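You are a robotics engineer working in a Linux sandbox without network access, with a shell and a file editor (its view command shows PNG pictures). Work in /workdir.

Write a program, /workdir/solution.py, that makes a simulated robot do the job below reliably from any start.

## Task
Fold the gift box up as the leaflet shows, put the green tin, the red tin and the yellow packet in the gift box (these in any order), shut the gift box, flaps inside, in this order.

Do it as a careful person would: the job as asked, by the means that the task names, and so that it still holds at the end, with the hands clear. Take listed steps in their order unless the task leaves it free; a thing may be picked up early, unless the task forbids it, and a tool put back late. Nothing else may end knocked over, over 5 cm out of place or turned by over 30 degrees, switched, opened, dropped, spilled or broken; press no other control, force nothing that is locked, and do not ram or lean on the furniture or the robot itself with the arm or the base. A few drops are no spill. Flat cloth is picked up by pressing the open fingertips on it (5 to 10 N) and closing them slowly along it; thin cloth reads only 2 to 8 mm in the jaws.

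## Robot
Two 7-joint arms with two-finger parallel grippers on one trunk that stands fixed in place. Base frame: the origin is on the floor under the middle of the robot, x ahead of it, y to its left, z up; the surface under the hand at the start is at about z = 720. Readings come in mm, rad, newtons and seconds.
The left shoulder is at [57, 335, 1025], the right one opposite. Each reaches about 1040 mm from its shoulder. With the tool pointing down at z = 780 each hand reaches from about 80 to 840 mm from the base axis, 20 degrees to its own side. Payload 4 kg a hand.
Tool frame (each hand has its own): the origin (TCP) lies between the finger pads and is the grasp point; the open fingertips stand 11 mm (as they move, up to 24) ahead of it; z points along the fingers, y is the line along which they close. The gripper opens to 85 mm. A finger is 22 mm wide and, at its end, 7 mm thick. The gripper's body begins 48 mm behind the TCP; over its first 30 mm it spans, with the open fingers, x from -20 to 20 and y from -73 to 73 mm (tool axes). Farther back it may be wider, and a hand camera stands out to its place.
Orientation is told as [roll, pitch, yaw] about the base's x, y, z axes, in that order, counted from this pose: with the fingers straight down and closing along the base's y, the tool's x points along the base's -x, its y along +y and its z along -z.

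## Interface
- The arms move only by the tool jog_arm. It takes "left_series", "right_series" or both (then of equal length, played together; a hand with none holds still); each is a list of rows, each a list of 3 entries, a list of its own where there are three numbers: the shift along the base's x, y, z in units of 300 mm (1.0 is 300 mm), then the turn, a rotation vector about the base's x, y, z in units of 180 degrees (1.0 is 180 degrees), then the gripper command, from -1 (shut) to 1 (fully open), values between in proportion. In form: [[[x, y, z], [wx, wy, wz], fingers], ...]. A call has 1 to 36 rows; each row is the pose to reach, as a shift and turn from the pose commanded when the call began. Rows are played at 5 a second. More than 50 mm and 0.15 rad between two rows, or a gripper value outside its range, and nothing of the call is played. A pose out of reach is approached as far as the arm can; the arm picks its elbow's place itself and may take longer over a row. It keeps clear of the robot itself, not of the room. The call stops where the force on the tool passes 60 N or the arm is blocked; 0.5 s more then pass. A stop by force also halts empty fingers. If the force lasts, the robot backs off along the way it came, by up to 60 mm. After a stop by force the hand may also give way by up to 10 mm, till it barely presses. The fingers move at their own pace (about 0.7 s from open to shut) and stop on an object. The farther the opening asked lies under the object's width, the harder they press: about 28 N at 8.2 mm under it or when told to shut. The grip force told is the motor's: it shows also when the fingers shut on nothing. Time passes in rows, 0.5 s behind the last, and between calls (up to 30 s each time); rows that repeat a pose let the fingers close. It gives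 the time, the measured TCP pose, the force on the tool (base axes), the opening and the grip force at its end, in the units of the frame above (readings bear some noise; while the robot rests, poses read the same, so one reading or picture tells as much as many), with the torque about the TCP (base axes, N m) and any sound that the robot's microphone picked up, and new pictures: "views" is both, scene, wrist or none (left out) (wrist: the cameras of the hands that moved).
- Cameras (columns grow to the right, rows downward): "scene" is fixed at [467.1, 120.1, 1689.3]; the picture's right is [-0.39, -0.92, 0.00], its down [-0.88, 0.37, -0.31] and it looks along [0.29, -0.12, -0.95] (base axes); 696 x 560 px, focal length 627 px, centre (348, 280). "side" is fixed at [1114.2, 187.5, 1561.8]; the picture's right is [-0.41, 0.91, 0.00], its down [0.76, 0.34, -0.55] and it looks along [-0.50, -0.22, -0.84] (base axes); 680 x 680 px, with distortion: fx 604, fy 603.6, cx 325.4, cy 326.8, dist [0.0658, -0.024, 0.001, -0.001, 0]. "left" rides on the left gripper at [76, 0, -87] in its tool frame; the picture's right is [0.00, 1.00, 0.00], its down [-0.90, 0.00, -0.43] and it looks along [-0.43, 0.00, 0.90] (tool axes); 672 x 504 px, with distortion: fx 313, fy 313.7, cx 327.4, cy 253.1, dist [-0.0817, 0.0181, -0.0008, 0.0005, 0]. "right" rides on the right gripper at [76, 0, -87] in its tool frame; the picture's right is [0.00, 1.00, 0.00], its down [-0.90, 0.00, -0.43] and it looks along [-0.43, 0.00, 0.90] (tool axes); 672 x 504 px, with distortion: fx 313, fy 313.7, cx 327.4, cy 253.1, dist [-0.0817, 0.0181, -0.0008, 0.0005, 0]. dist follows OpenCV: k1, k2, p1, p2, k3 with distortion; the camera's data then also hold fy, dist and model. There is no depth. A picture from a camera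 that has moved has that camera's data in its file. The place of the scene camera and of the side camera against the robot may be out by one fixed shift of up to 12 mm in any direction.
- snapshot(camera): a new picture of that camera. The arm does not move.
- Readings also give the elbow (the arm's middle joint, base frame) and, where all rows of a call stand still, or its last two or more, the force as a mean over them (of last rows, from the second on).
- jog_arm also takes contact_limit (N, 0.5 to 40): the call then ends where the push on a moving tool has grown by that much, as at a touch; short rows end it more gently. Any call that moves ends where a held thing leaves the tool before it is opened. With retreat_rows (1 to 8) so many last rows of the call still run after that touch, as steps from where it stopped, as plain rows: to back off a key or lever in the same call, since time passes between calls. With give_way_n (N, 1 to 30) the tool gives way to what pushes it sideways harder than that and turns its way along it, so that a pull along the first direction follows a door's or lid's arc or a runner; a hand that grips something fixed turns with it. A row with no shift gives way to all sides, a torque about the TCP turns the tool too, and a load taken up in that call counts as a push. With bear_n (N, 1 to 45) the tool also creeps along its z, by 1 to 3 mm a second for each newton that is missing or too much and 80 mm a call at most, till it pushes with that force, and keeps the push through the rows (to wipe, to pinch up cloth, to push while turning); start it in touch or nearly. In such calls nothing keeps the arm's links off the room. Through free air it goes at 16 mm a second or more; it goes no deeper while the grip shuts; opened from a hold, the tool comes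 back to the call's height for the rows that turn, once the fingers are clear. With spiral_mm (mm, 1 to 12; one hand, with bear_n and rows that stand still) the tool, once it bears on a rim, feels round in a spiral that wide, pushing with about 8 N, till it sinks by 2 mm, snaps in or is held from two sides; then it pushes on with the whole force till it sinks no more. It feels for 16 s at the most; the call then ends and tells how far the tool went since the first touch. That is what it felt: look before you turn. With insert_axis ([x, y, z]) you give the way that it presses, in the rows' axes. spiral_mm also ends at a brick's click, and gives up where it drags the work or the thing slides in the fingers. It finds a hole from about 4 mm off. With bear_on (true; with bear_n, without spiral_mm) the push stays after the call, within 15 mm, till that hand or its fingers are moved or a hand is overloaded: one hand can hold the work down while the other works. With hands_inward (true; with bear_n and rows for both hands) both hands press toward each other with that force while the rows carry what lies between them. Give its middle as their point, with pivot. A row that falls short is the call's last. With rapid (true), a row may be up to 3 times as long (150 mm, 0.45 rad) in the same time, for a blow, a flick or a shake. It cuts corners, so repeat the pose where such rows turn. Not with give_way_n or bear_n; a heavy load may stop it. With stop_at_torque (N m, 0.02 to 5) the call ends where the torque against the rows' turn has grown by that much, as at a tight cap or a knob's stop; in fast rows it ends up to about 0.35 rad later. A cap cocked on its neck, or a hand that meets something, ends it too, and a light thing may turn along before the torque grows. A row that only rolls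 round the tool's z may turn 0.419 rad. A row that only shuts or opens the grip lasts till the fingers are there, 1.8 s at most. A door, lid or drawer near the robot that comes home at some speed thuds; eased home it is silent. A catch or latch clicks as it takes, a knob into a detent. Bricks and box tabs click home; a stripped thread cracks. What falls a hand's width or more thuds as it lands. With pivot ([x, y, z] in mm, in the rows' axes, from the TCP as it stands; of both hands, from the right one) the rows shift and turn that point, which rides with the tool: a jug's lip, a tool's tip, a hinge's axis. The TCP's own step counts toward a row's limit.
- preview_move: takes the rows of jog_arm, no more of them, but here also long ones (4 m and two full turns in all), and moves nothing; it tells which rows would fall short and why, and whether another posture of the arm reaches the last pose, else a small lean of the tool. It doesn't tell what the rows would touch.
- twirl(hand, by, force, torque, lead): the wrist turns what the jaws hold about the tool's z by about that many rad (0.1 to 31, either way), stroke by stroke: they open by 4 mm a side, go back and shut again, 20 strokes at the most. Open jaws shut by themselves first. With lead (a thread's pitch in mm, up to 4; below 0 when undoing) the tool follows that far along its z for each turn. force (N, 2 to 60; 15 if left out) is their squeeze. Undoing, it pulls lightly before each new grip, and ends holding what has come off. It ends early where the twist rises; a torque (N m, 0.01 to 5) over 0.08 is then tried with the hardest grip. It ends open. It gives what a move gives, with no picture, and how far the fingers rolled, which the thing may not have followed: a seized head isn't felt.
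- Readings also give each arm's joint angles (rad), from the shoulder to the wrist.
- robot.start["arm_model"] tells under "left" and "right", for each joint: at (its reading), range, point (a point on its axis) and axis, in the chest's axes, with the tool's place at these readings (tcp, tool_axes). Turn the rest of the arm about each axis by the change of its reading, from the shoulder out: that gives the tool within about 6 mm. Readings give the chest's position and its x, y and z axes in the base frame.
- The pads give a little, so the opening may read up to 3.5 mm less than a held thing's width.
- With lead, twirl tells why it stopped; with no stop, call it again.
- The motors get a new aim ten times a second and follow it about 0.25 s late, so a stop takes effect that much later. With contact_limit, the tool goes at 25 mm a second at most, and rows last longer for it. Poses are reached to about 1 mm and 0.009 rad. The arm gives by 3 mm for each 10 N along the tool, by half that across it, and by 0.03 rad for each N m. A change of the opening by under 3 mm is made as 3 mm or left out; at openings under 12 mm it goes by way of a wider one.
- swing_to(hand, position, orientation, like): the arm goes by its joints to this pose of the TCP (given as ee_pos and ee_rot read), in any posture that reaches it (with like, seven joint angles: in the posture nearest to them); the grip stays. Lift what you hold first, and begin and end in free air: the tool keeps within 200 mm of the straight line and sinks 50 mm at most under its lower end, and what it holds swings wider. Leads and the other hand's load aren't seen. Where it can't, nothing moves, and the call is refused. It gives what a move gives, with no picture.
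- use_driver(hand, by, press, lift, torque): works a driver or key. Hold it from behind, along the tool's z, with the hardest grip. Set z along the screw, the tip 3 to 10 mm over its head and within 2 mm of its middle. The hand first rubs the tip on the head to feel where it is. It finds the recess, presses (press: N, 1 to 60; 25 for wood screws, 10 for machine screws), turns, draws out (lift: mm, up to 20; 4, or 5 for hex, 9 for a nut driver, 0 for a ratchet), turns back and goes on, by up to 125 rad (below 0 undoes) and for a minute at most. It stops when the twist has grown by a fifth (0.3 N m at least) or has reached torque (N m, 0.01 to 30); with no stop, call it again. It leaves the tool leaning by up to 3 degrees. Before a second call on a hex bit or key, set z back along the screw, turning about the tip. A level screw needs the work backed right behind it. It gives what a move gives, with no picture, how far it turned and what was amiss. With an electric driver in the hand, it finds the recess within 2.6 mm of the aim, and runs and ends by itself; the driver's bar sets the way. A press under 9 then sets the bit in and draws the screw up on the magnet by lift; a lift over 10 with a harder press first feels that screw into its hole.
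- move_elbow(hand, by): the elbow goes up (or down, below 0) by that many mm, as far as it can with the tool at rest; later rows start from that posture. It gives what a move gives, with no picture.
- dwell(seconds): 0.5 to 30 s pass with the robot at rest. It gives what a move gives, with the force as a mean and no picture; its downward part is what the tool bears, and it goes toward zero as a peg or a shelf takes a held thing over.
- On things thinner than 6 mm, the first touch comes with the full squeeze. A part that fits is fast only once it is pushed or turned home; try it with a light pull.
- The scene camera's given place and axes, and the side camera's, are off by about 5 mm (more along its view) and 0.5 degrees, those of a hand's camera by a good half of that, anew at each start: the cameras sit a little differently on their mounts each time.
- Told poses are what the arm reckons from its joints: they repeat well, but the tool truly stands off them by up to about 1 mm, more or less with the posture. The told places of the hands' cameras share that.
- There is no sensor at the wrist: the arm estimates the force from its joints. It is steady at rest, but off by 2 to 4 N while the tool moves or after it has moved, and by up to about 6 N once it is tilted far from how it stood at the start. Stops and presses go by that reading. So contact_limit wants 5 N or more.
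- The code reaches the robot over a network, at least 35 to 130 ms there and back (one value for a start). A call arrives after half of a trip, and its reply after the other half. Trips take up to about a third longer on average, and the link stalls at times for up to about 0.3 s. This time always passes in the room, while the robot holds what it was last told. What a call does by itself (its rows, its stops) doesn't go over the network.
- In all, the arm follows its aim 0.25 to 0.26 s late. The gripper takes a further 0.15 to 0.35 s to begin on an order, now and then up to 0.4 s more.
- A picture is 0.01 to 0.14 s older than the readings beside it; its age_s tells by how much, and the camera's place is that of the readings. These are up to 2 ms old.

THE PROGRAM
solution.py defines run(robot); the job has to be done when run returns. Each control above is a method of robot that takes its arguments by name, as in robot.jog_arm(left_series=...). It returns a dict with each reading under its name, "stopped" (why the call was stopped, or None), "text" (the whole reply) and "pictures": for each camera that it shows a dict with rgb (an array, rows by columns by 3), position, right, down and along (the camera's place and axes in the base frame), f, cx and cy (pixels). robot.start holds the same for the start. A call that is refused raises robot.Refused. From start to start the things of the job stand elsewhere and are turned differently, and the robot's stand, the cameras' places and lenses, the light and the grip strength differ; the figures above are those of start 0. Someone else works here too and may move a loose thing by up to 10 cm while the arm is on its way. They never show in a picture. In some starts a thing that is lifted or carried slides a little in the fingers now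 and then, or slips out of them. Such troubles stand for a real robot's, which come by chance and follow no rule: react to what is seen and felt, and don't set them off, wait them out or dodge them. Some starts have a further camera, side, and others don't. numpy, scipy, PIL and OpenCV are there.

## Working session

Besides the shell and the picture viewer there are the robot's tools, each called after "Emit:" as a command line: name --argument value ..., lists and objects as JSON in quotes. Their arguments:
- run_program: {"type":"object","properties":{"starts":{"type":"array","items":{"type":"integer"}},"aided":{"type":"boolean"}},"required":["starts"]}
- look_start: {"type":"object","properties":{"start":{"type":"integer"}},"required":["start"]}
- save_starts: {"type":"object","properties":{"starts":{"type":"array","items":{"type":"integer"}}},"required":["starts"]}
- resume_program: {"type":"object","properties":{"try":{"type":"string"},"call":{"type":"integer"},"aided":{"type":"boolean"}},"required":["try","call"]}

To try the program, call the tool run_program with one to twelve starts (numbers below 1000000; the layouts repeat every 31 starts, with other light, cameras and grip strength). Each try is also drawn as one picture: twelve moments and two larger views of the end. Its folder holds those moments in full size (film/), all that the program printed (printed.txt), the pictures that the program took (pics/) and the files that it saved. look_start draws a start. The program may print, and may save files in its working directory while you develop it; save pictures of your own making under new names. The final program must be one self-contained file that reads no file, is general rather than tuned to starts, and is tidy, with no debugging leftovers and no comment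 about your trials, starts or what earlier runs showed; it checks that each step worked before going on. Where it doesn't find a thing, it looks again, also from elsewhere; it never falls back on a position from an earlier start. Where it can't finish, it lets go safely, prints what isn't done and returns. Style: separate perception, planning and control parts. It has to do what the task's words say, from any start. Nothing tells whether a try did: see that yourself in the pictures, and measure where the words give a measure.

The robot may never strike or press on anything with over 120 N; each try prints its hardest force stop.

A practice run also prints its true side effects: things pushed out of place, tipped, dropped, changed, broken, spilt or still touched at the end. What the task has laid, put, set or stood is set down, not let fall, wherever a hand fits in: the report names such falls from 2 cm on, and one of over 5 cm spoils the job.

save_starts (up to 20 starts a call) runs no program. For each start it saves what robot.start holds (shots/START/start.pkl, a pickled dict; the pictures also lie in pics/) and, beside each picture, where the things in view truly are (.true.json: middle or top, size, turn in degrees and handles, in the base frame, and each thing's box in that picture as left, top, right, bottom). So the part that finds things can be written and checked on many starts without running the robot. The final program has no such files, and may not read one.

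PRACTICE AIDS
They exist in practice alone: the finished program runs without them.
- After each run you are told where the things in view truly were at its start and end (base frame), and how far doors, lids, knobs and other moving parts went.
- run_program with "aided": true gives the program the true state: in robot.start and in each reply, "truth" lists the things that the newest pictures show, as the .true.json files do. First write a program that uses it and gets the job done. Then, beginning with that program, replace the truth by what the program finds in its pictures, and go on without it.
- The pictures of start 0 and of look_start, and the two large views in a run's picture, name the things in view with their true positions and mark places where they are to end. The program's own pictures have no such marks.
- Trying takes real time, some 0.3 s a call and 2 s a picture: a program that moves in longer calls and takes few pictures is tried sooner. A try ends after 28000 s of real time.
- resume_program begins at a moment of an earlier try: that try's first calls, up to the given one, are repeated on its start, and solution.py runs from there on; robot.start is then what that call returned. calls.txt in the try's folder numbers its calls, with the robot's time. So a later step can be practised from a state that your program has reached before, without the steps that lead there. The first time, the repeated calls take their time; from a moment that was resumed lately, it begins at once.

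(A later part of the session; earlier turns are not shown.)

Emit:
run_program --starts '[22,6,2,3,4,5,7,9,10,11]' --aided true

```text
start 22: the program ran to its end; ended at 945 s after 563 calls; force stops 0; side effects: none; picture: runs/054_start22/film.png
truly, at the start (base frame, mm): gift box middle [664.0, -268.0, 721.0], turned 163.0 degrees; green tin middle [795.0, 42.0, 735.0], turned -88.0 degrees; gift box inside top [664.0, -270.0, 723.0], turned 163.0 degrees; red tin middle [700.0, 38.0, 735.0], turned -88.0 degrees; yellow packet middle [600.0, 35.0, 735.0], turned -88.0 degrees; gift box right back ear middle [526.0, -333.0, 721.0], turned to 0.0 degrees (shut 90.0, open 0.0); gift box right side middle [556.0, -235.0, 721.0], turned to -0.0 degrees (shut 90.0, open 0.0); gift box right lid wing middle [507.0, -434.0, 721.0], turned to 0.0 degrees (shut 90.0, open 0.0); narrow parts board middle [695.0, 38.0, 723.0], turned -88.0 degrees; gift box back wall middle [634.0, -367.0, 721.0], turned to -0.0 degrees (shut 90.0, open 0.0); gift box right front ear middle [586.0, -137.0, 721.0], turned to -0.0 degrees (shut 90.0, open 0.0); gift box lid middle [606.0, -461.0, 721.0], turned to 0.0 degrees (shut 90.0, open 0.0); gift box front wall middle [694.0, -169.0, 721.0], turned to -0.0 degrees (shut 90.0, open 0.0); gift box wall top middle [703.0, -141.0, 721.0], turned to -0.0 degrees (shut 90.0, open 0.0); gift box lid flap middle [579.0, -550.0, 721.0], turned to 0.0 degrees (shut 90.0, open 0.0); gift box left back ear middle [743.0, -399.0, 721.0], turned to 0.0 degrees (shut 90.0, open 0.0)
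truly, at the end (base frame, mm): gift box middle [585.0, -129.0, 721.0], turned -179.0 degrees
truly, parts that move: gift box right back ear turns from 90 (shut) to 0 (open) degrees: 0 at the start, -35.6 to 148.9 on the way, 89.5 at the end; gift box right side turns from 90 (shut) to 0 (open) degrees: -0 at the start, -0.1 to 148.6 on the way, 89.6 at the end; gift box right lid wing turns from 90 (shut) to 0 (open) degrees: 0 at the start, -1.3 to 157.2 on the way, 93.4 at the end; gift box back wall turns from 90 (shut) to 0 (open) degrees: -0 at the start, -0.5 to 90.5 on the way, 87.7 at the end; gift box right front ear turns from 90 (shut) to 0 (open) degrees: -0 at the start, -35.7 to 149.6 on the way, 89.6 at the end; gift box lid turns from 90 (shut) to 0 (open) degrees: 0 at the start, -0.4 to 93.3 on the way, 93.3 at the end; gift box front wall turns from 90 (shut) to 0 (open) degrees: -0 at the start, -0 to 90.5 on the way, 89.5 at the end; gift box wall top turns from 90 (shut) to 0 (open) degrees: -0 at the start, -0 to 110.8 on the way, 92.9 at the end
DONE 87.7 93.3 86.5 g(-43,39,0 y113 t0) r(-43,-23,0 y117 t0) y(31,2,0 y180 t0)

start 6: the program ran to its end; ended at 946 s after 552 calls; force stops 0; side effects: none; picture: runs/054_start6/film.png
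truly, at the start (base frame, mm): gift box middle [502.0, -182.0, 721.0], turned 175.0 degrees; green tin middle [671.0, 138.0, 735.0], turned -73.0 degrees; gift box inside top [502.0, -184.0, 723.0], turned 175.0 degrees; red tin middle [581.0, 110.0, 735.0], turned -73.0 degrees; yellow packet middle [485.0, 81.0, 735.0], turned -73.0 degrees; gift box left back ear middle [605.0, -295.0, 721.0], turned to 0.0 degrees (shut 90.0, open 0.0); gift box left side middle [615.0, -193.0, 721.0], turned to -0.0 degrees (shut 90.0, open 0.0); gift box back wall middle [492.0, -285.0, 721.0], turned to -0.0 degrees (shut 90.0, open 0.0); gift box left lid wing middle [584.0, -396.0, 721.0], turned to 0.0 degrees (shut 90.0, open 0.0); gift box left front ear middle [624.0, -91.0, 721.0], turned to -0.0 degrees (shut 90.0, open 0.0); gift box lid middle [483.0, -383.0, 721.0], turned to 0.0 degrees (shut 90.0, open 0.0); gift box front wall middle [512.0, -80.0, 721.0], turned to -0.0 degrees (shut 90.0, open 0.0); gift box right back ear middle [380.0, -274.0, 721.0], turned to 0.0 degrees (shut 90.0, open 0.0); gift box right side middle [389.0, -172.0, 721.0], turned to -0.0 degrees (shut 90.0, open 0.0); gift box wall top middle [514.0, -50.0, 721.0], turned to -0.0 degrees (shut 90.0, open 0.0); narrow parts board middle [576.0, 109.0, 723.0], turned -73.0 degrees
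truly, at the end (base frame, mm): gift box middle [485.0, -82.0, 721.0], turned -179.0 degrees; narrow parts board middle [576.0, 109.0, 723.0], turned -73.0 degrees; gift box wall top middle [484.0, -9.0, 775.0], turned to 86.4 degrees (shut 90.0, open 0.0); gift box front wall middle [484.0, -6.0, 748.0], turned to 89.5 degrees (shut 90.0, open 0.0)
truly, parts that move: gift box left back ear turns from 90 (shut) to 0 (open) degrees: 0 at the start, -27.9 to 149.2 on the way, 89.6 at the end; gift box left side turns from 90 (shut) to 0 (open) degrees: -0 at the start, -0 to 146.9 on the way, 89.4 at the end; gift box back wall turns from 90 (shut) to 0 (open) degrees: -0 at the start, -0.4 to 90.5 on the way, 87.7 at the end; gift box left lid wing turns from 90 (shut) to 0 (open) degrees: 0 at the start, 0 to 160.1 on the way, 95.3 at the end; gift box left front ear turns from 90 (shut) to 0 (open) degrees: -0 at the start, -28 to 149.2 on the way, 89.6 at the end; gift box lid turns from 90 (shut) to 0 (open) degrees: 0 at the start, -0.3 to 92.9 on the way, 92.9 at the end; gift box front wall turns from 90 (shut) to 0 (open) degrees: -0 at the start, -0 to 90.5 on the way, 89.5 at the end; gift box right back ear turns from 90 (shut) to 0 (open) degrees: 0 at the start, -37.5 to 148.8 on the way, 89.5 at the end
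DONE 87.7 92.9 86.9 g(-42,40,0 y125 t0) r(-44,-23,0 y131 t0) y(29,2,0 y180 t0)

start 2: the program ran to its end; ended at 965 s after 562 calls; force stops 0; side effects: none; picture: runs/054_start2/film.png
truly, at the start (base frame, mm): gift box middle [614.0, -198.0, 721.0], turned -166.0 degrees; green tin middle [746.0, 126.0, 735.0], turned -79.0 degrees; gift box inside top [614.0, -199.0, 723.0], turned -166.0 degrees; red tin middle [653.0, 107.0, 735.0], turned -79.0 degrees; yellow packet middle [555.0, 88.0, 735.0], turned -79.0 degrees; narrow parts board middle [648.0, 106.0, 723.0], turned -79.0 degrees; gift box right side middle [504.0, -225.0, 721.0], turned to -0.0 degrees (shut 90.0, open 0.0); gift box right front ear middle [479.0, -125.0, 721.0], turned to -0.0 degrees (shut 90.0, open 0.0); gift box right back ear middle [529.0, -324.0, 721.0], turned to 0.0 degrees (shut 90.0, open 0.0); gift box front wall middle [588.0, -97.0, 721.0], turned to -0.0 degrees (shut 90.0, open 0.0); gift box wall top middle [581.0, -68.0, 721.0], turned to -0.0 degrees (shut 90.0, open 0.0); gift box back wall middle [639.0, -298.0, 721.0], turned to -0.0 degrees (shut 90.0, open 0.0); gift box inner wall middle [574.0, -40.0, 721.0], turned to -0.0 degrees (shut 90.0, open 0.0); gift box left side middle [723.0, -170.0, 721.0], turned to -0.0 degrees (shut 90.0, open 0.0); gift box right lid wing middle [564.0, -421.0, 721.0], turned to 0.0 degrees (shut 90.0, open 0.0); gift box left front ear middle [698.0, -71.0, 721.0], turned to -0.0 degrees (shut 90.0, open 0.0)
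truly, at the end (base frame, mm): gift box middle [533.0, -72.0, 721.0], turned -180.0 degrees; gift box wall top middle [533.0, 1.0, 774.0], turned to 94.0 degrees (shut 90.0, open 0.0)
truly, parts that move: gift box right side turns from 90 (shut) to 0 (open) degrees: -0 at the start, -0 to 150.7 on the way, 89.8 at the end; gift box right front ear turns from 90 (shut) to 0 (open) degrees: -0 at the start, -44.4 to 149.9 on the way, 89.6 at the end; gift box right back ear turns from 90 (shut) to 0 (open) degrees: 0 at the start, -44.4 to 150.2 on the way, 89.5 at the end; gift box front wall turns from 90 (shut) to 0 (open) degrees: -0 at the start, -0 to 90.5 on the way, 89.5 at the end; gift box wall top turns from 90 (shut) to 0 (open) degrees: -0 at the start, -0 to 111.1 on the way, 94 at the end; gift box back wall turns from 90 (shut) to 0 (open) degrees: -0 at the start, -0.2 to 90.5 on the way, 87.7 at the end; gift box inner wall turns from 90 (shut) to 0 (open) degrees: -0 at the start, -0 to 105.6 on the way, 85.2 at the end; gift box left side turns from 90 (shut) to 0 (open) degrees: -0 at the start, -0 to 146.7 on the way, 89.7 at the end
DONE 87.7 93.0 86.8 g(-43,40,0 y116 t0) r(-43,-23,0 y120 t0) y(30,2,0 y180 t0)

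start 3: the program ran to its end; ended at 1113 s after 673 calls; force stops 0; side effects: none; picture: runs/054_start3/film.png
truly, at the start (base frame, mm): gift box middle [607.0, 6.0, 721.0], turned -167.0 degrees; green tin middle [852.0, 326.0, 735.0], turned -74.0 degrees; gift box inside top [607.0, 4.0, 723.0], turned -167.0 degrees; red tin middle [761.0, 300.0, 735.0], turned -74.0 degrees; yellow packet middle [665.0, 272.0, 735.0], turned -74.0 degrees; gift box right back ear middle [521.0, -120.0, 721.0], turned to 0.0 degrees (shut 90.0, open 0.0); gift box right side middle [497.0, -21.0, 721.0], turned to -0.0 degrees (shut 90.0, open 0.0); gift box right lid wing middle [555.0, -217.0, 721.0], turned to 0.0 degrees (shut 90.0, open 0.0); gift box inner wall middle [569.0, 164.0, 721.0], turned to -0.0 degrees (shut 90.0, open 0.0); gift box right front ear middle [473.0, 79.0, 721.0], turned to -0.0 degrees (shut 90.0, open 0.0); gift box back wall middle [631.0, -95.0, 721.0], turned to -0.0 degrees (shut 90.0, open 0.0); gift box wall top middle [576.0, 135.0, 721.0], turned to -0.0 degrees (shut 90.0, open 0.0); gift box front wall middle [583.0, 106.0, 721.0], turned to -0.0 degrees (shut 90.0, open 0.0); gift box lid middle [654.0, -190.0, 721.0], turned to 0.0 degrees (shut 90.0, open 0.0); gift box left front ear middle [693.0, 132.0, 721.0], turned to -0.0 degrees (shut 90.0, open 0.0); gift box left back ear middle [741.0, -68.0, 721.0], turned to 0.0 degrees (shut 90.0, open 0.0)
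truly, at the end (base frame, mm): gift box middle [534.0, -70.0, 721.0], turned 180.0 degrees; gift box wall top middle [534.0, 4.0, 775.0], turned to 75.4 degrees (shut 90.0, open 0.0); gift box front wall middle [534.0, 7.0, 748.0], turned to 89.7 degrees (shut 90.0, open 0.0)
truly, parts that move: gift box right back ear turns from 90 (shut) to 0 (open) degrees: 0 at the start, -44.4 to 149.3 on the way, 89.5 at the end; gift box right side turns from 90 (shut) to 0 (open) degrees: -0 at the start, -0 to 150.7 on the way, 90.1 at the end; gift box right lid wing turns from 90 (shut) to 0 (open) degrees: 0 at the start, -0.3 to 164.4 on the way, 98 at the end; gift box inner wall turns from 90 (shut) to 0 (open) degrees: -0 at the start, -0 to 121.8 on the way, 103.6 at the end; gift box right front ear turns from 90 (shut) to 0 (open) degrees: -0 at the start, -44.5 to 148.9 on the way, 89.6 at the end; gift box back wall turns from 90 (shut) to 0 (open) degrees: -0 at the start, -0.3 to 90.5 on the way, 87.7 at the end; gift box wall top turns from 90 (shut) to 0 (open) degrees: -0 at the start, -0 to 77.5 on the way, 75.4 at the end; gift box front wall turns from 90 (shut) to 0 (open) degrees: -0 at the start, -0 to 90.5 on the way, 89.7 at the end
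[237] RETRY raise the inner wall
[263] RETRY raise the inner wall
[366] RETRY lock the front wall
DONE 87.7 93.4 86.4 g(-44,41,0 y-249 t0) r(-44,-23,0 y-251 t0) y(30,3,0 y-181 t0)

start 4: the program ran to its end; ended at 912 s after 555 calls; force stops 0; side effects: none; picture: runs/054_start4/film.png
truly, at the start (base frame, mm): gift box middle [565.0, -190.0, 721.0], turned 180.0 degrees; green tin middle [533.0, 195.0, 735.0], turned 54.0 degrees; gift box inside top [565.0, -192.0, 723.0], turned 180.0 degrees; red tin middle [610.0, 140.0, 735.0], turned 54.0 degrees; yellow packet middle [691.0, 81.0, 735.0], turned 54.0 degrees; gift box right side middle [452.0, -189.0, 721.0], turned to -0.0 degrees (shut 90.0, open 0.0); gift box right back ear middle [451.0, -291.0, 721.0], turned to 0.0 degrees (shut 90.0, open 0.0); gift box back wall middle [564.0, -293.0, 721.0], turned to -0.0 degrees (shut 90.0, open 0.0); narrow parts board middle [614.0, 137.0, 723.0], turned 54.0 degrees; gift box right front ear middle [453.0, -86.0, 721.0], turned to -0.0 degrees (shut 90.0, open 0.0); gift box front wall middle [566.0, -87.0, 721.0], turned to -0.0 degrees (shut 90.0, open 0.0); gift box right lid wing middle [461.0, -394.0, 721.0], turned to 0.0 degrees (shut 90.0, open 0.0); gift box wall top middle [566.0, -57.0, 721.0], turned to -0.0 degrees (shut 90.0, open 0.0); gift box lid middle [563.0, -391.0, 721.0], turned to 0.0 degrees (shut 90.0, open 0.0); gift box left side middle [678.0, -191.0, 721.0], turned to -0.0 degrees (shut 90.0, open 0.0); gift box left back ear middle [677.0, -293.0, 721.0], turned to 0.0 degrees (shut 90.0, open 0.0)
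truly, at the end (base frame, mm): narrow parts board middle [614.0, 137.0, 723.0], turned 54.0 degrees; gift box wall top middle [487.0, -8.0, 775.0], turned to 90.4 degrees (shut 90.0, open 0.0); gift box front wall middle [487.0, -5.0, 748.0], turned to 89.5 degrees (shut 90.0, open 0.0)
truly, parts that move: gift box right side turns from 90 (shut) to 0 (open) degrees: -0 at the start, -0 to 147.8 on the way, 89.6 at the end; gift box right back ear turns from 90 (shut) to 0 (open) degrees: 0 at the start, -32.1 to 149.2 on the way, 89.5 at the end; gift box back wall turns from 90 (shut) to 0 (open) degrees: -0 at the start, -0.3 to 90.5 on the way, 87.7 at the end; gift box right front ear turns from 90 (shut) to 0 (open) degrees: -0 at the start, -32.1 to 149.1 on the way, 89.6 at the end; gift box front wall turns from 90 (shut) to 0 (open) degrees: -0 at the start, -0 to 90.4 on the way, 89.5 at the end; gift box right lid wing turns from 90 (shut) to 0 (open) degrees: 0 at the start, -0.1 to 164.6 on the way, 97.9 at the end; gift box wall top turns from 90 (shut) to 0 (open) degrees: -0 at the start, -0 to 97.2 on the way, 90.4 at the end; gift box lid turns from 90 (shut) to 0 (open) degrees: 0 at the start, -0.4 to 93.3 on the way, 93.3 at the end
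DONE 87.7 93.3 86.5 g(-44,39,0 y-109 t0) r(-44,-24,0 y-106 t0) y(30,0,0 y-180 t0)

start 5: the program ran to its end; ended at 1144 s after 691 calls; force stops 0; side effects: none; picture: runs/054_start5/film.png
truly, at the start (base frame, mm): gift box middle [664.0, -76.0, 721.0], turned 144.0 degrees; green tin middle [773.0, 210.0, 735.0], turned -84.0 degrees; gift box inside top [663.0, -78.0, 723.0], turned 144.0 degrees; red tin middle [679.0, 200.0, 735.0], turned -84.0 degrees; yellow packet middle [579.0, 189.0, 735.0], turned -84.0 degrees; gift box right lid wing middle [462.0, -182.0, 721.0], turned to 0.0 degrees (shut 90.0, open 0.0); gift box lid middle [546.0, -239.0, 721.0], turned to -0.0 degrees (shut 90.0, open 0.0); gift box right back ear middle [513.0, -93.0, 721.0], turned to 0.0 degrees (shut 90.0, open 0.0); gift box back wall middle [604.0, -160.0, 721.0], turned to -0.0 degrees (shut 90.0, open 0.0); gift box lid flap middle [491.0, -315.0, 721.0], turned to 0.0 degrees (shut 90.0, open 0.0); gift box left lid wing middle [627.0, -302.0, 721.0], turned to 0.0 degrees (shut 90.0, open 0.0); narrow parts board middle [674.0, 199.0, 723.0], turned -84.0 degrees; gift box right side middle [573.0, -10.0, 721.0], turned to 0.0 degrees (shut 90.0, open 0.0); gift box left back ear middle [696.0, -226.0, 721.0], turned to 0.0 degrees (shut 90.0, open 0.0); gift box left side middle [756.0, -143.0, 721.0], turned to -0.0 degrees (shut 90.0, open 0.0); gift box right front ear middle [633.0, 73.0, 721.0], turned to -0.0 degrees (shut 90.0, open 0.0)
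truly, at the end (base frame, mm): gift box middle [585.0, -68.0, 721.0], turned -180.0 degrees; narrow parts board middle [674.0, 199.0, 723.0], turned -84.0 degrees
truly, parts that move: gift box right lid wing turns from 90 (shut) to 0 (open) degrees: 0 at the start, -0.4 to 159.8 on the way, 95.1 at the end; gift box lid turns from 90 (shut) to 0 (open) degrees: -0 at the start, -0.5 to 93 on the way, 93 at the end; gift box right back ear turns from 90 (shut) to 0 (open) degrees: 0 at the start, -36.6 to 149.5 on the way, 89.7 at the end; gift box back wall turns from 90 (shut) to 0 (open) degrees: -0 at the start, -0.7 to 90.5 on the way, 87.7 at the end; gift box lid flap turns from 90 (shut) to 0 (open) degrees: 0 at the start, 0 to 107.3 on the way, 86.8 at the end; gift box left lid wing turns from 90 (shut) to 0 (open) degrees: 0 at the start, 0 to 166.2 on the way, 98.8 at the end; gift box right side turns from 90 (shut) to 0 (open) degrees: 0 at the start, 0 to 148.8 on the way, 89.4 at the end; gift box left back ear turns from 90 (shut) to 0 (open) degrees: 0 at the start, -27.9 to 149.8 on the way, 89.8 at the end
[238] RETRY raise the inner wall
[341] RETRY lock the front wall
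[368] RETRY lock the front wall
[398] RETRY lock the front wall
DONE 87.7 93.0 86.8 g(-44,41,0 y108 t0) r(-44,-23,0 y106 t0) y(31,3,0 y180 t0)

start 7: the program ran to its end; ended at 1009 s after 594 calls; force stops 0; side effects: none; picture: runs/054_start7/film.png
truly, at the start (base frame, mm): gift box middle [609.0, -257.0, 721.0], turned -156.0 degrees; green tin middle [539.0, 143.0, 735.0], turned 73.0 degrees; gift box inside top [610.0, -258.0, 723.0], turned -156.0 degrees; red tin middle [630.0, 116.0, 735.0], turned 73.0 degrees; yellow packet middle [726.0, 87.0, 735.0], turned 73.0 degrees; gift box right side middle [506.0, -303.0, 721.0], turned to -0.0 degrees (shut 90.0, open 0.0); gift box right front ear middle [464.0, -209.0, 721.0], turned to -0.0 degrees (shut 90.0, open 0.0); gift box front wall middle [567.0, -162.0, 721.0], turned to -0.0 degrees (shut 90.0, open 0.0); gift box right back ear middle [548.0, -397.0, 721.0], turned to 0.0 degrees (shut 90.0, open 0.0); gift box wall top middle [555.0, -135.0, 721.0], turned to -0.0 degrees (shut 90.0, open 0.0); gift box back wall middle [651.0, -351.0, 721.0], turned to -0.0 degrees (shut 90.0, open 0.0); gift box inner wall middle [543.0, -108.0, 721.0], turned to 0.0 degrees (shut 90.0, open 0.0); gift box left side middle [712.0, -211.0, 721.0], turned to -0.0 degrees (shut 90.0, open 0.0); narrow parts board middle [635.0, 114.0, 723.0], turned 73.0 degrees; gift box left front ear middle [671.0, -117.0, 721.0], turned to -0.0 degrees (shut 90.0, open 0.0); gift box left back ear middle [754.0, -304.0, 721.0], turned to 0.0 degrees (shut 90.0, open 0.0)
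truly, at the end (base frame, mm): gift box middle [533.0, -76.0, 721.0], turned 180.0 degrees; narrow parts board middle [635.0, 114.0, 723.0], turned 73.0 degrees; gift box wall top middle [533.0, -2.0, 775.0], turned to 90.0 degrees (shut 90.0, open 0.0)
truly, parts that move: gift box right side turns from 90 (shut) to 0 (open) degrees: -0 at the start, -0 to 147.3 on the way, 89.4 at the end; gift box right front ear turns from 90 (shut) to 0 (open) degrees: -0 at the start, -30.1 to 148.8 on the way, 89.6 at the end; gift box front wall turns from 90 (shut) to 0 (open) degrees: -0 at the start, -0 to 90.5 on the way, 89.5 at the end; gift box right back ear turns from 90 (shut) to 0 (open) degrees: 0 at the start, -30 to 149.2 on the way, 89.5 at the end; gift box wall top turns from 90 (shut) to 0 (open) degrees: -0 at the start, -0 to 108.1 on the way, 90 at the end; gift box back wall turns from 90 (shut) to 0 (open) degrees: -0 at the start, -0.4 to 90.5 on the way, 87.7 at the end; gift box inner wall turns from 90 (shut) to 0 (open) degrees: 0 at the start, 0 to 109.2 on the way, 89.3 at the end; gift box left side turns from 90 (shut) to 0 (open) degrees: -0 at the start, -0 to 146.6 on the way, 89.4 at the end
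[297] RETRY lock the front wall
DONE 87.7 93.2 86.6 g(-43,39,0 y-84 t0) r(-43,-25,0 y-88 t0) y(31,1,0 y-181 t0)

start 9: the program ran to its end; ended at 969 s after 560 calls; force stops 0; side effects: none; picture: runs/054_start9/film.png
truly, at the start (base frame, mm): gift box middle [556.0, -78.0, 721.0], turned -148.0 degrees; green tin middle [776.0, 227.0, 735.0], turned -127.0 degrees; gift box inside top [557.0, -79.0, 723.0], turned -148.0 degrees; red tin middle [700.0, 285.0, 735.0], turned -127.0 degrees; yellow packet middle [620.0, 345.0, 735.0], turned -127.0 degrees; gift box right back ear middle [514.0, -225.0, 721.0], turned to 0.0 degrees (shut 90.0, open 0.0); gift box right side middle [460.0, -137.0, 721.0], turned to -0.0 degrees (shut 90.0, open 0.0); gift box back wall middle [611.0, -166.0, 721.0], turned to -0.0 degrees (shut 90.0, open 0.0); gift box right lid wing middle [577.0, -306.0, 721.0], turned to 0.0 degrees (shut 90.0, open 0.0); gift box lid middle [662.0, -249.0, 721.0], turned to 0.0 degrees (shut 90.0, open 0.0); gift box right front ear middle [406.0, -50.0, 721.0], turned to -0.0 degrees (shut 90.0, open 0.0); gift box front wall middle [502.0, 10.0, 721.0], turned to -0.0 degrees (shut 90.0, open 0.0); narrow parts board middle [696.0, 288.0, 723.0], turned -127.0 degrees; gift box left back ear middle [706.0, -106.0, 721.0], turned to 0.0 degrees (shut 90.0, open 0.0); gift box left side middle [653.0, -18.0, 721.0], turned to -0.0 degrees (shut 90.0, open 0.0); gift box wall top middle [486.0, 35.0, 721.0], turned to -0.0 degrees (shut 90.0, open 0.0)
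truly, at the end (base frame, mm): gift box middle [484.0, -67.0, 721.0], turned -180.0 degrees; narrow parts board middle [696.0, 288.0, 723.0], turned -127.0 degrees; gift box wall top middle [484.0, 6.0, 774.0], turned to 92.7 degrees (shut 90.0, open 0.0); gift box front wall middle [484.0, 9.0, 748.0], turned to 89.5 degrees (shut 90.0, open 0.0); gift box lid flap middle [484.0, -2.0, 750.0], turned to 86.4 degrees (shut 90.0, open 0.0)
truly, parts that move: gift box right back ear turns from 90 (shut) to 0 (open) degrees: 0 at the start, -50.7 to 149.7 on the way, 89.5 at the end; gift box right side turns from 90 (shut) to 0 (open) degrees: -0 at the start, -0 to 152.4 on the way, 91 at the end; gift box back wall turns from 90 (shut) to 0 (open) degrees: -0 at the start, -0.5 to 90.5 on the way, 87.7 at the end; gift box right lid wing turns from 90 (shut) to 0 (open) degrees: 0 at the start, -0.2 to 166 on the way, 98.7 at the end; gift box lid turns from 90 (shut) to 0 (open) degrees: 0 at the start, -0.4 to 93.4 on the way, 93.4 at the end; gift box right front ear turns from 90 (shut) to 0 (open) degrees: -0 at the start, -50.7 to 149.6 on the way, 89.6 at the end; gift box front wall turns from 90 (shut) to 0 (open) degrees: -0 at the start, -0 to 90.5 on the way, 89.5 at the end; gift box left back ear turns from 90 (shut) to 0 (open) degrees: 0 at the start, -33.8 to 149.4 on the way, 89.5 at the end
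DONE 87.7 93.4 86.4 g(-46,39,0 y63 t0) r(-44,-24,0 y56 t0) y(28,2,0 y180 t0)

start 10: the program ran to its end; ended at 975 s after 558 calls; force stops 0; side effects: none; picture: runs/054_start10/film.png
truly, at the start (base frame, mm): gift box middle [636.0, -271.0, 721.0], turned 142.0 degrees; green tin middle [773.0, 86.0, 735.0], turned -92.0 degrees; gift box inside top [635.0, -272.0, 723.0], turned 142.0 degrees; red tin middle [678.0, 89.0, 735.0], turned -92.0 degrees; yellow packet middle [578.0, 93.0, 735.0], turned -92.0 degrees; gift box back wall middle [573.0, -352.0, 721.0], turned to -0.0 degrees (shut 90.0, open 0.0); gift box right back ear middle [484.0, -282.0, 721.0], turned to 0.0 degrees (shut 90.0, open 0.0); gift box right side middle [547.0, -201.0, 721.0], turned to 0.0 degrees (shut 90.0, open 0.0); gift box lid middle [513.0, -429.0, 721.0], turned to -0.0 degrees (shut 90.0, open 0.0); gift box right lid wing middle [430.0, -369.0, 721.0], turned to -0.0 degrees (shut 90.0, open 0.0); gift box left back ear middle [663.0, -421.0, 721.0], turned to 0.0 degrees (shut 90.0, open 0.0); gift box left side middle [726.0, -340.0, 721.0], turned to -0.0 degrees (shut 90.0, open 0.0); gift box left lid wing middle [591.0, -495.0, 721.0], turned to 0.0 degrees (shut 90.0, open 0.0); gift box front wall middle [700.0, -189.0, 721.0], turned to -0.0 degrees (shut 90.0, open 0.0); gift box right front ear middle [610.0, -120.0, 721.0], turned to -0.0 degrees (shut 90.0, open 0.0); gift box lid flap middle [455.0, -503.0, 721.0], turned to 0.0 degrees (shut 90.0, open 0.0)
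truly, at the end (base frame, mm): gift box middle [581.0, -80.0, 721.0], turned 180.0 degrees
truly, parts that move: gift box back wall turns from 90 (shut) to 0 (open) degrees: -0 at the start, -0.3 to 90.5 on the way, 87.7 at the end; gift box right back ear turns from 90 (shut) to 0 (open) degrees: 0 at the start, -41.5 to 149.4 on the way, 89.5 at the end; gift box right side turns from 90 (shut) to 0 (open) degrees: 0 at the start, 0 to 150 on the way, 89.8 at the end; gift box lid turns from 90 (shut) to 0 (open) degrees: -0 at the start, -0.3 to 93.3 on the way, 93.3 at the end; gift box right lid wing turns from 90 (shut) to 0 (open) degrees: -0 at the start, -1.1 to 159.5 on the way, 94.7 at the end; gift box left back ear turns from 90 (shut) to 0 (open) degrees: 0 at the start, -27.9 to 149.4 on the way, 89.5 at the end; gift box left side turns from 90 (shut) to 0 (open) degrees: -0 at the start, -0 to 146.2 on the way, 89.7 at the end; gift box left lid wing turns from 90 (shut) to 0 (open) degrees: 0 at the start, 0 to 165.3 on the way, 98.3 at the end
DONE 87.7 93.3 86.4 g(-43,40,0 y-256 t0) r(-42,-23,0 y-253 t0) y(32,3,0 y-181 t0)

start 11: the program ran to its end; ended at 962 s after 568 calls; force stops 0; side effects: none; picture: runs/054_start11/film.png
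truly, at the start (base frame, mm): gift box middle [610.0, -30.0, 721.0], turned 150.0 degrees; green tin middle [581.0, 243.0, 735.0], turned 92.0 degrees; gift box inside top [609.0, -31.0, 723.0], turned 150.0 degrees; red tin middle [676.0, 246.0, 735.0], turned 92.0 degrees; yellow packet middle [776.0, 251.0, 735.0], turned 92.0 degrees; gift box back wall middle [559.0, -119.0, 721.0], turned to -0.0 degrees (shut 90.0, open 0.0); gift box right back ear middle [461.0, -63.0, 721.0], turned to 0.0 degrees (shut 90.0, open 0.0); gift box lid middle [511.0, -205.0, 721.0], turned to -0.0 degrees (shut 90.0, open 0.0); gift box right side middle [512.0, 26.0, 721.0], turned to -0.0 degrees (shut 90.0, open 0.0); gift box right lid wing middle [420.0, -157.0, 721.0], turned to 0.0 degrees (shut 90.0, open 0.0); gift box left back ear middle [658.0, -175.0, 721.0], turned to 0.0 degrees (shut 90.0, open 0.0); narrow parts board middle [681.0, 247.0, 723.0], turned 92.0 degrees; gift box left side middle [709.0, -85.0, 721.0], turned to -0.0 degrees (shut 90.0, open 0.0); gift box left lid wing middle [598.0, -258.0, 721.0], turned to 0.0 degrees (shut 90.0, open 0.0); gift box front wall middle [661.0, 60.0, 721.0], turned to -0.0 degrees (shut 90.0, open 0.0); gift box right front ear middle [562.0, 115.0, 721.0], turned to -0.0 degrees (shut 90.0, open 0.0)
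truly, at the end (base frame, mm): gift box middle [532.0, -67.0, 721.0], turned -180.0 degrees; narrow parts board middle [681.0, 247.0, 723.0], turned 92.0 degrees; gift box wall top middle [532.0, 7.0, 774.0], turned to 91.0 degrees (shut 90.0, open 0.0); gift box front wall middle [532.0, 10.0, 748.0], turned to 89.5 degrees (shut 90.0, open 0.0)
truly, parts that move: gift box back wall turns from 90 (shut) to 0 (open) degrees: -0 at the start, -0.3 to 90.5 on the way, 87.7 at the end; gift box right back ear turns from 90 (shut) to 0 (open) degrees: 0 at the start, -42.2 to 149.7 on the way, 89.5 at the end; gift box lid turns from 90 (shut) to 0 (open) degrees: -0 at the start, -0.3 to 93 on the way, 93 at the end; gift box right side turns from 90 (shut) to 0 (open) degrees: -0 at the start, -0 to 150.2 on the way, 89.8 at the end; gift box right lid wing turns from 90 (shut) to 0 (open) degrees: 0 at the start, -0.7 to 164.8 on the way, 98.1 at the end; gift box left back ear turns from 90 (shut) to 0 (open) degrees: 0 at the start, -27.9 to 149.2 on the way, 89.5 at the end; gift box left side turns from 90 (shut) to 0 (open) degrees: -0 at the start, -0 to 146.3 on the way, 89.4 at the end; gift box left lid wing turns from 90 (shut) to 0 (open) degrees: 0 at the start, 0 to 160.2 on the way, 95.3 at the end
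DONE 87.7 93.0 86.8 g(-44,38,0 y282 t0) r(-44,-24,0 y282 t0) y(30,2,0 y181 t0)
```

```bash
cd /workdir; grep -h 'MOVED gift' runs/054_*/log.txt | grep -v 'slide the box' | head; grep -h 'MOVED [gry][re]' runs/054_*/log.txt | awk '{print $NF}' | sort | uniq -c; for s in 3 5 7; do echo == $s; grep '^#' runs/054_start$s/log.txt | sed -n '/near front ear True/,/lock the front wall True/p' | cut -c1-170; done; for s in 22 6 2 4 9 10 11; do echo == $s;  grep '^#' runs/054_start$s/log.txt | grep -B1 -A2 'rolled' | cut -c1-170; done
```

```text
# [38] MOVED gift box [ 664. -268.] -> [ 579. -246.] during fold the near side
     12 packet
     40 tin
== 3
# [208] fold the near front ear True t=383: 528,-224,-180 t0 
# share 51 (0, 'left') 10
# [231]    bent: 528,-225,-180 t0 front=52 top=17 inner=8 | l F=1,2,1 e=1,2,0 w=40/0 | r F=-3,-5,35 e=5,-1,19 w=0/34
# [237] raise the inner wall False t=425: 528,-225,-180 t0 front=27 top=12 inner=6
# share 50 (1, 'left') 10
# [257]    bent: 531,-233,179 t0 front=33 top=23 inner=5 | l F=-5,31,23 e=6,17,10 w=40/0 | r F=1,-13,31 e=7,-7,18 w=0/34
# [263] raise the inner wall False t=462: 530,-232,180 t0 front=27 top=12 inner=6
# share 48 (2, 'left') 10
# [301]    bent: 530,-229,179 t0 front=26 top=40 inner=6 | l F=-5,28,16 e=5,16,7 w=40/0 | r F=0,-12,30 e=8,-7,17 w=0/34
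# [307] raise the inner wall True t=530: 529,-228,-180 t0 front=27 top=20 inner=6
# share 38 (4, 'left') 20
# [327]    bent: 529,-227,-180 t0 front=56 top=41 inner=15 | l F=0,1,4 e=-0,1,1 w=3/38 | r F=-2,-1,33 e=5,1,19 w=0/34
# [333] fold the front True t=568: 529,-227,-180 t0 front=30 top=24 inner=5
# share 25 (1, 'left') 20
# [351] STOP stopped in row 32 (left hand): the held thing left the tool; the commanded pose is now the measured one
# [354]    rolled: 529,-234,180 t0 front=31 top=68 inner=21 | l F=6,33,30 e=17,30,14 w=29/34 | r F=-4,-9,37 e=5,-4,18 w=0/34
# lock the front wall: the inner wall does not come down
# [366] lock the front wall False t=636: 529,-235,180 t0 FS=85? front=44? top=34? inner=12?
# share 26 (0, 'left') 30
# [395] STOP stopped in row 36 (left hand): the held thing left the tool; the commanded pose is now the measured one
# [398]    rolled: 528,-222,-180 t0 front=90 top=58 inner=122 | l F=1,-4,-2 e=2,-3,1 w=9/42 | r F=-3,-4,36 e=5,-1,16 w=0/34
# [403]    pressed: 527,-221,-179 t0 front=90 top=76 inner=105 | l F=1,-0,32 e=2,-6,25 w=9/44 | r F=-2,-2,32 e=4,0,16 w=0/34
# [404] heard: click, click
# [409] lock the front wall True t=694: 527,-221,-179 t0 front=90 top=78 inner=102
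== 5
# [209] fold the near front ear True t=405: 579,-224,180 t0 
# share 51 (0, 'left') 10
# [232]    bent: 581,-234,179 t0 front=25 top=45 inner=2 | l F=-3,25,13 e=6,15,6 w=40/0 | r F=-0,-12,28 e=7,-7,18 w=0/16
# [238] raise the inner wall False t=447: 580,-233,180 t0 front=12 top=23 inner=1
# share 50 (1, 'left') 10
# [276]    bent: 579,-219,180 t0 front=52 top=23 | l F=1,4,0 e=0,1,0 w=38/0 | r F=-5,-0,32 e=5,1,20 w=0/15
# [282] raise the inner wall True t=512: 579,-219,180 t0 front=27 top=24 inner=1
# share 38 (4, 'left') 20
# [302]    bent: 579,-219,180 t0 front=56 top=45 inner=10 | l F=-0,5,3 e=-0,1,1 w=3/20 | r F=-4,-1,32 e=4,0,19 w=0/15
# [308] fold the front True t=553: 579,-219,180 t0 front=29 top=26 inner=1
# share 25 (1, 'left') 20
# [326] STOP stopped in row 33 (left hand): the held thing left the tool; the commanded pose is now the measured one
# [329]    rolled: 579,-222,179 t0 FFE=84 front=41 top=54 inner=39 | l F=6,26,28 e=14,21,16 w=41/22 | r F=-5,-2,30 e=6,0,17 w=0/15
# lock the front wall: the inner wall does not come down
# [341] lock the front wall False t=618: 579,-222,180 t0 FS=86? FFE=85? front=49? top=23? inner=18?
# share 25 (0, 'left') 30
# [358]    rolled: 579,-222,180 t0 front=90 top=58 inner=121 | l F=3,0,1 e=2,0,0 w=9/24 | r F=-6,-3,36 e=5,0,20 w=0/15
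# [362]    pressed: 579,-222,180 t0 front=90 top=73 inner=107 | l F=3,1,31 e=4,-5,24 w=10/25 | r F=-5,-3,35 e=5,0,20 w=0/15
# [368] lock the front wall False t=653: 579,-222,180 t0 front=52 top=38 inner=69
# share 17 (1, 'left') 20
# [388]    rolled: 579,-222,180 t0 front=90 top=60 inner=119 | l F=3,1,2 e=0,0,1 w=9/20 | r F=-4,-2,30 e=6,2,17 w=0/15
# [392]    pressed: 579,-222,-180 t0 front=90 top=73 inner=107 | l F=3,5,32 e=3,-3,23 w=10/19 | r F=-4,-2,28 e=6,2,16 w=0/15
# [398] lock the front wall False t=694: 579,-222,-180 t0 front=52 top=39 inner=69
# share 17 (0, 'left') 30
# [418]    rolled: 579,-222,-180 t0 front=90 top=61 inner=119 | l F=-3,2,1 e=0,0,1 w=9/23 | r F=-5,-3,32 e=5,3,19 w=0/16
# [422]    pressed: 579,-222,-179 t0 front=90 top=80 inner=100 | l F=4,4,32 e=4,-5,24 w=10/23 | r F=-4,-3,31 e=5,3,19 w=0/15
# [423] heard: click, click
# [428] lock the front wall True t=736: 579,-222,-179 t0 front=90 top=77 inner=102
== 7
# [208] fold the near front ear True t=378: 529,-223,-180 t0 
# share 51 (0, 'left') 10
# [231]    bent: 529,-224,180 t0 front=12 top=108 inner=15 | l F=-0,4,0 e=1,2,-0 w=40/1 | r F=-2,1,34 e=5,0,17 w=0/10
# [237] raise the inner wall True t=435: 529,-224,180 t0 front=3 top=63 inner=8
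# share 38 (4, 'left') 20
# [257]    bent: 529,-224,-180 t0 front=54 top=52 inner=6 | l F=-2,4,-2 e=0,1,-0 w=3/16 | r F=-3,-0,34 e=5,1,17 w=0/10
# [263] fold the front True t=487: 529,-224,-180 t0 front=28 top=63 inner=6
# share 26 (0, 'left') 30
# [282] STOP stopped in row 4 (left hand): the held thing left the tool; the commanded pose is now the measured one
# [283] STOP stopped in row 2 (left hand): the held thing left the tool; the commanded pose is now the measured one
# [285]    rolled: 529,-219,-180 t0 front=89 top=92 inner=69 | l F=0,-6,-1 e=0,-2,1 w=26/16 | r F=-1,2,3 e=1,1,0 w=0/10
# [291]    pressed: 529,-222,179 t1 front=89 top=71 inner=103 | l F=-1,3,30 e=3,-7,21 w=14/20 | r F=-1,-4,6 e=1,-2,1 w=0/10
# [297] lock the front wall False t=551: 527,-225,-179 t0 front=51 top=59 inner=56
# share 99 (1, 'left') 0
# [306]    rolled: 527,-223,-179 t0 front=90 top=71 inner=109 | l F=-3,-1,4 e=0,2,1 w=9/16 | r F=-0,0,3 e=0,0,-0 w=0/9
# [307] heard: click, click
# [311]    pressed: 526,-224,-179 t1 front=90 top=90 inner=90 | l F=0,2,32 e=3,-6,21 w=10/16 | r F=-2,-2,6 e=-0,-1,1 w=0/10
# [317] lock the front wall True t=582: 524,-226,-178 t0 front=90 top=90 inner=89
== 22
# [286] STOP stopped in row 36 (left hand): the held thing left the tool; the commanded pose is now the measured one
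# [289]    rolled: 582,-261,180 t0 front=90 top=71 inner=109 | l F=1,-0,5 e=-0,-0,2 w=10/24 | r F=-2,2,34 e=4,2,18 w=0/23
# [290] heard: click, click
# [294]    pressed: 581,-260,-180 t0 front=90 top=93 inner=88 | l F=1,3,35 e=3,-4,24 w=10/25 | r F=-2,3,34 e=4,3,18 w=0/23
== 6
# share 25 (1, 'left') 20
# [279]    rolled: 486,-230,180 t0 front=90 top=71 inner=110 | l F=-3,2,5 e=1,-0,3 w=9/24 | r F=-2,1,33 e=3,0,15 w=0/28
# [280] heard: click, click
# [283]    pressed: 485,-230,-180 t0 front=90 top=86 inner=94 | l F=1,3,28 e=5,-1,20 w=10/25 | r F=-2,2,32 e=3,1,14 w=0/29
== 2
# share 25 (1, 'left') 20
# [287]    rolled: 529,-223,-179 t0 front=90 top=75 inner=106 | l F=0,5,8 e=2,0,4 w=9/29 | r F=-2,-1,35 e=7,-0,18 w=0/24
# [288] heard: click, click
# [293]    pressed: 528,-222,-179 t0 front=90 top=95 inner=86 | l F=-7,4,30 e=-1,-8,23 w=10/30 | r F=-0,-1,32 e=6,0,17 w=0/24
== 4
# share 26 (0, 'left') 30
# [280]    rolled: 485,-235,179 t0 front=90 top=72 inner=108 | l F=-1,-2,3 e=-0,-0,2 w=9/15 | r F=-1,0,32 e=4,2,14 w=0/23
# [281] heard: click, click
# [286]    pressed: 484,-235,179 t0 front=90 top=94 inner=87 | l F=-3,6,32 e=2,-3,25 w=10/33 | r F=-0,-0,30 e=3,2,14 w=0/23
== 9
# share 25 (0, 'left') 30
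# [285]    rolled: 484,-221,180 t0 front=90 top=72 inner=108 | l F=0,4,4 e=1,0,2 w=9/29 | r F=1,3,34 e=4,1,15 w=0/29
# [286] heard: click, click
# [290]    pressed: 483,-221,-180 t0 front=90 top=89 inner=92 | l F=2,1,29 e=4,-7,22 w=10/29 | r F=-0,3,32 e=4,2,15 w=0/29
== 10
# share 26 (0, 'left') 30
# [285]    rolled: 582,-232,178 t0 front=90 top=71 inner=109 | l F=-2,-0,2 e=0,-0,3 w=9/19 | r F=-1,-1,30 e=5,2,18 w=0/13
# [286] heard: click, click
# [289]    pressed: 582,-232,178 t0 front=90 top=90 inner=91 | l F=-2,3,34 e=3,-3,22 w=10/19 | r F=-1,-1,30 e=5,2,18 w=0/13
== 11
# share 25 (0, 'left') 30
# [281]    rolled: 530,-225,180 t0 front=90 top=72 inner=108 | l F=2,-1,4 e=1,0,2 w=9/26 | r F=-0,1,32 e=4,2,15 w=0/21
# [282] heard: click, click
# [285]    pressed: 529,-225,-180 t0 front=90 top=90 inner=91 | l F=3,-1,36 e=2,-4,22 w=10/27 | r F=-1,1,33 e=4,3,15 w=0/21
```

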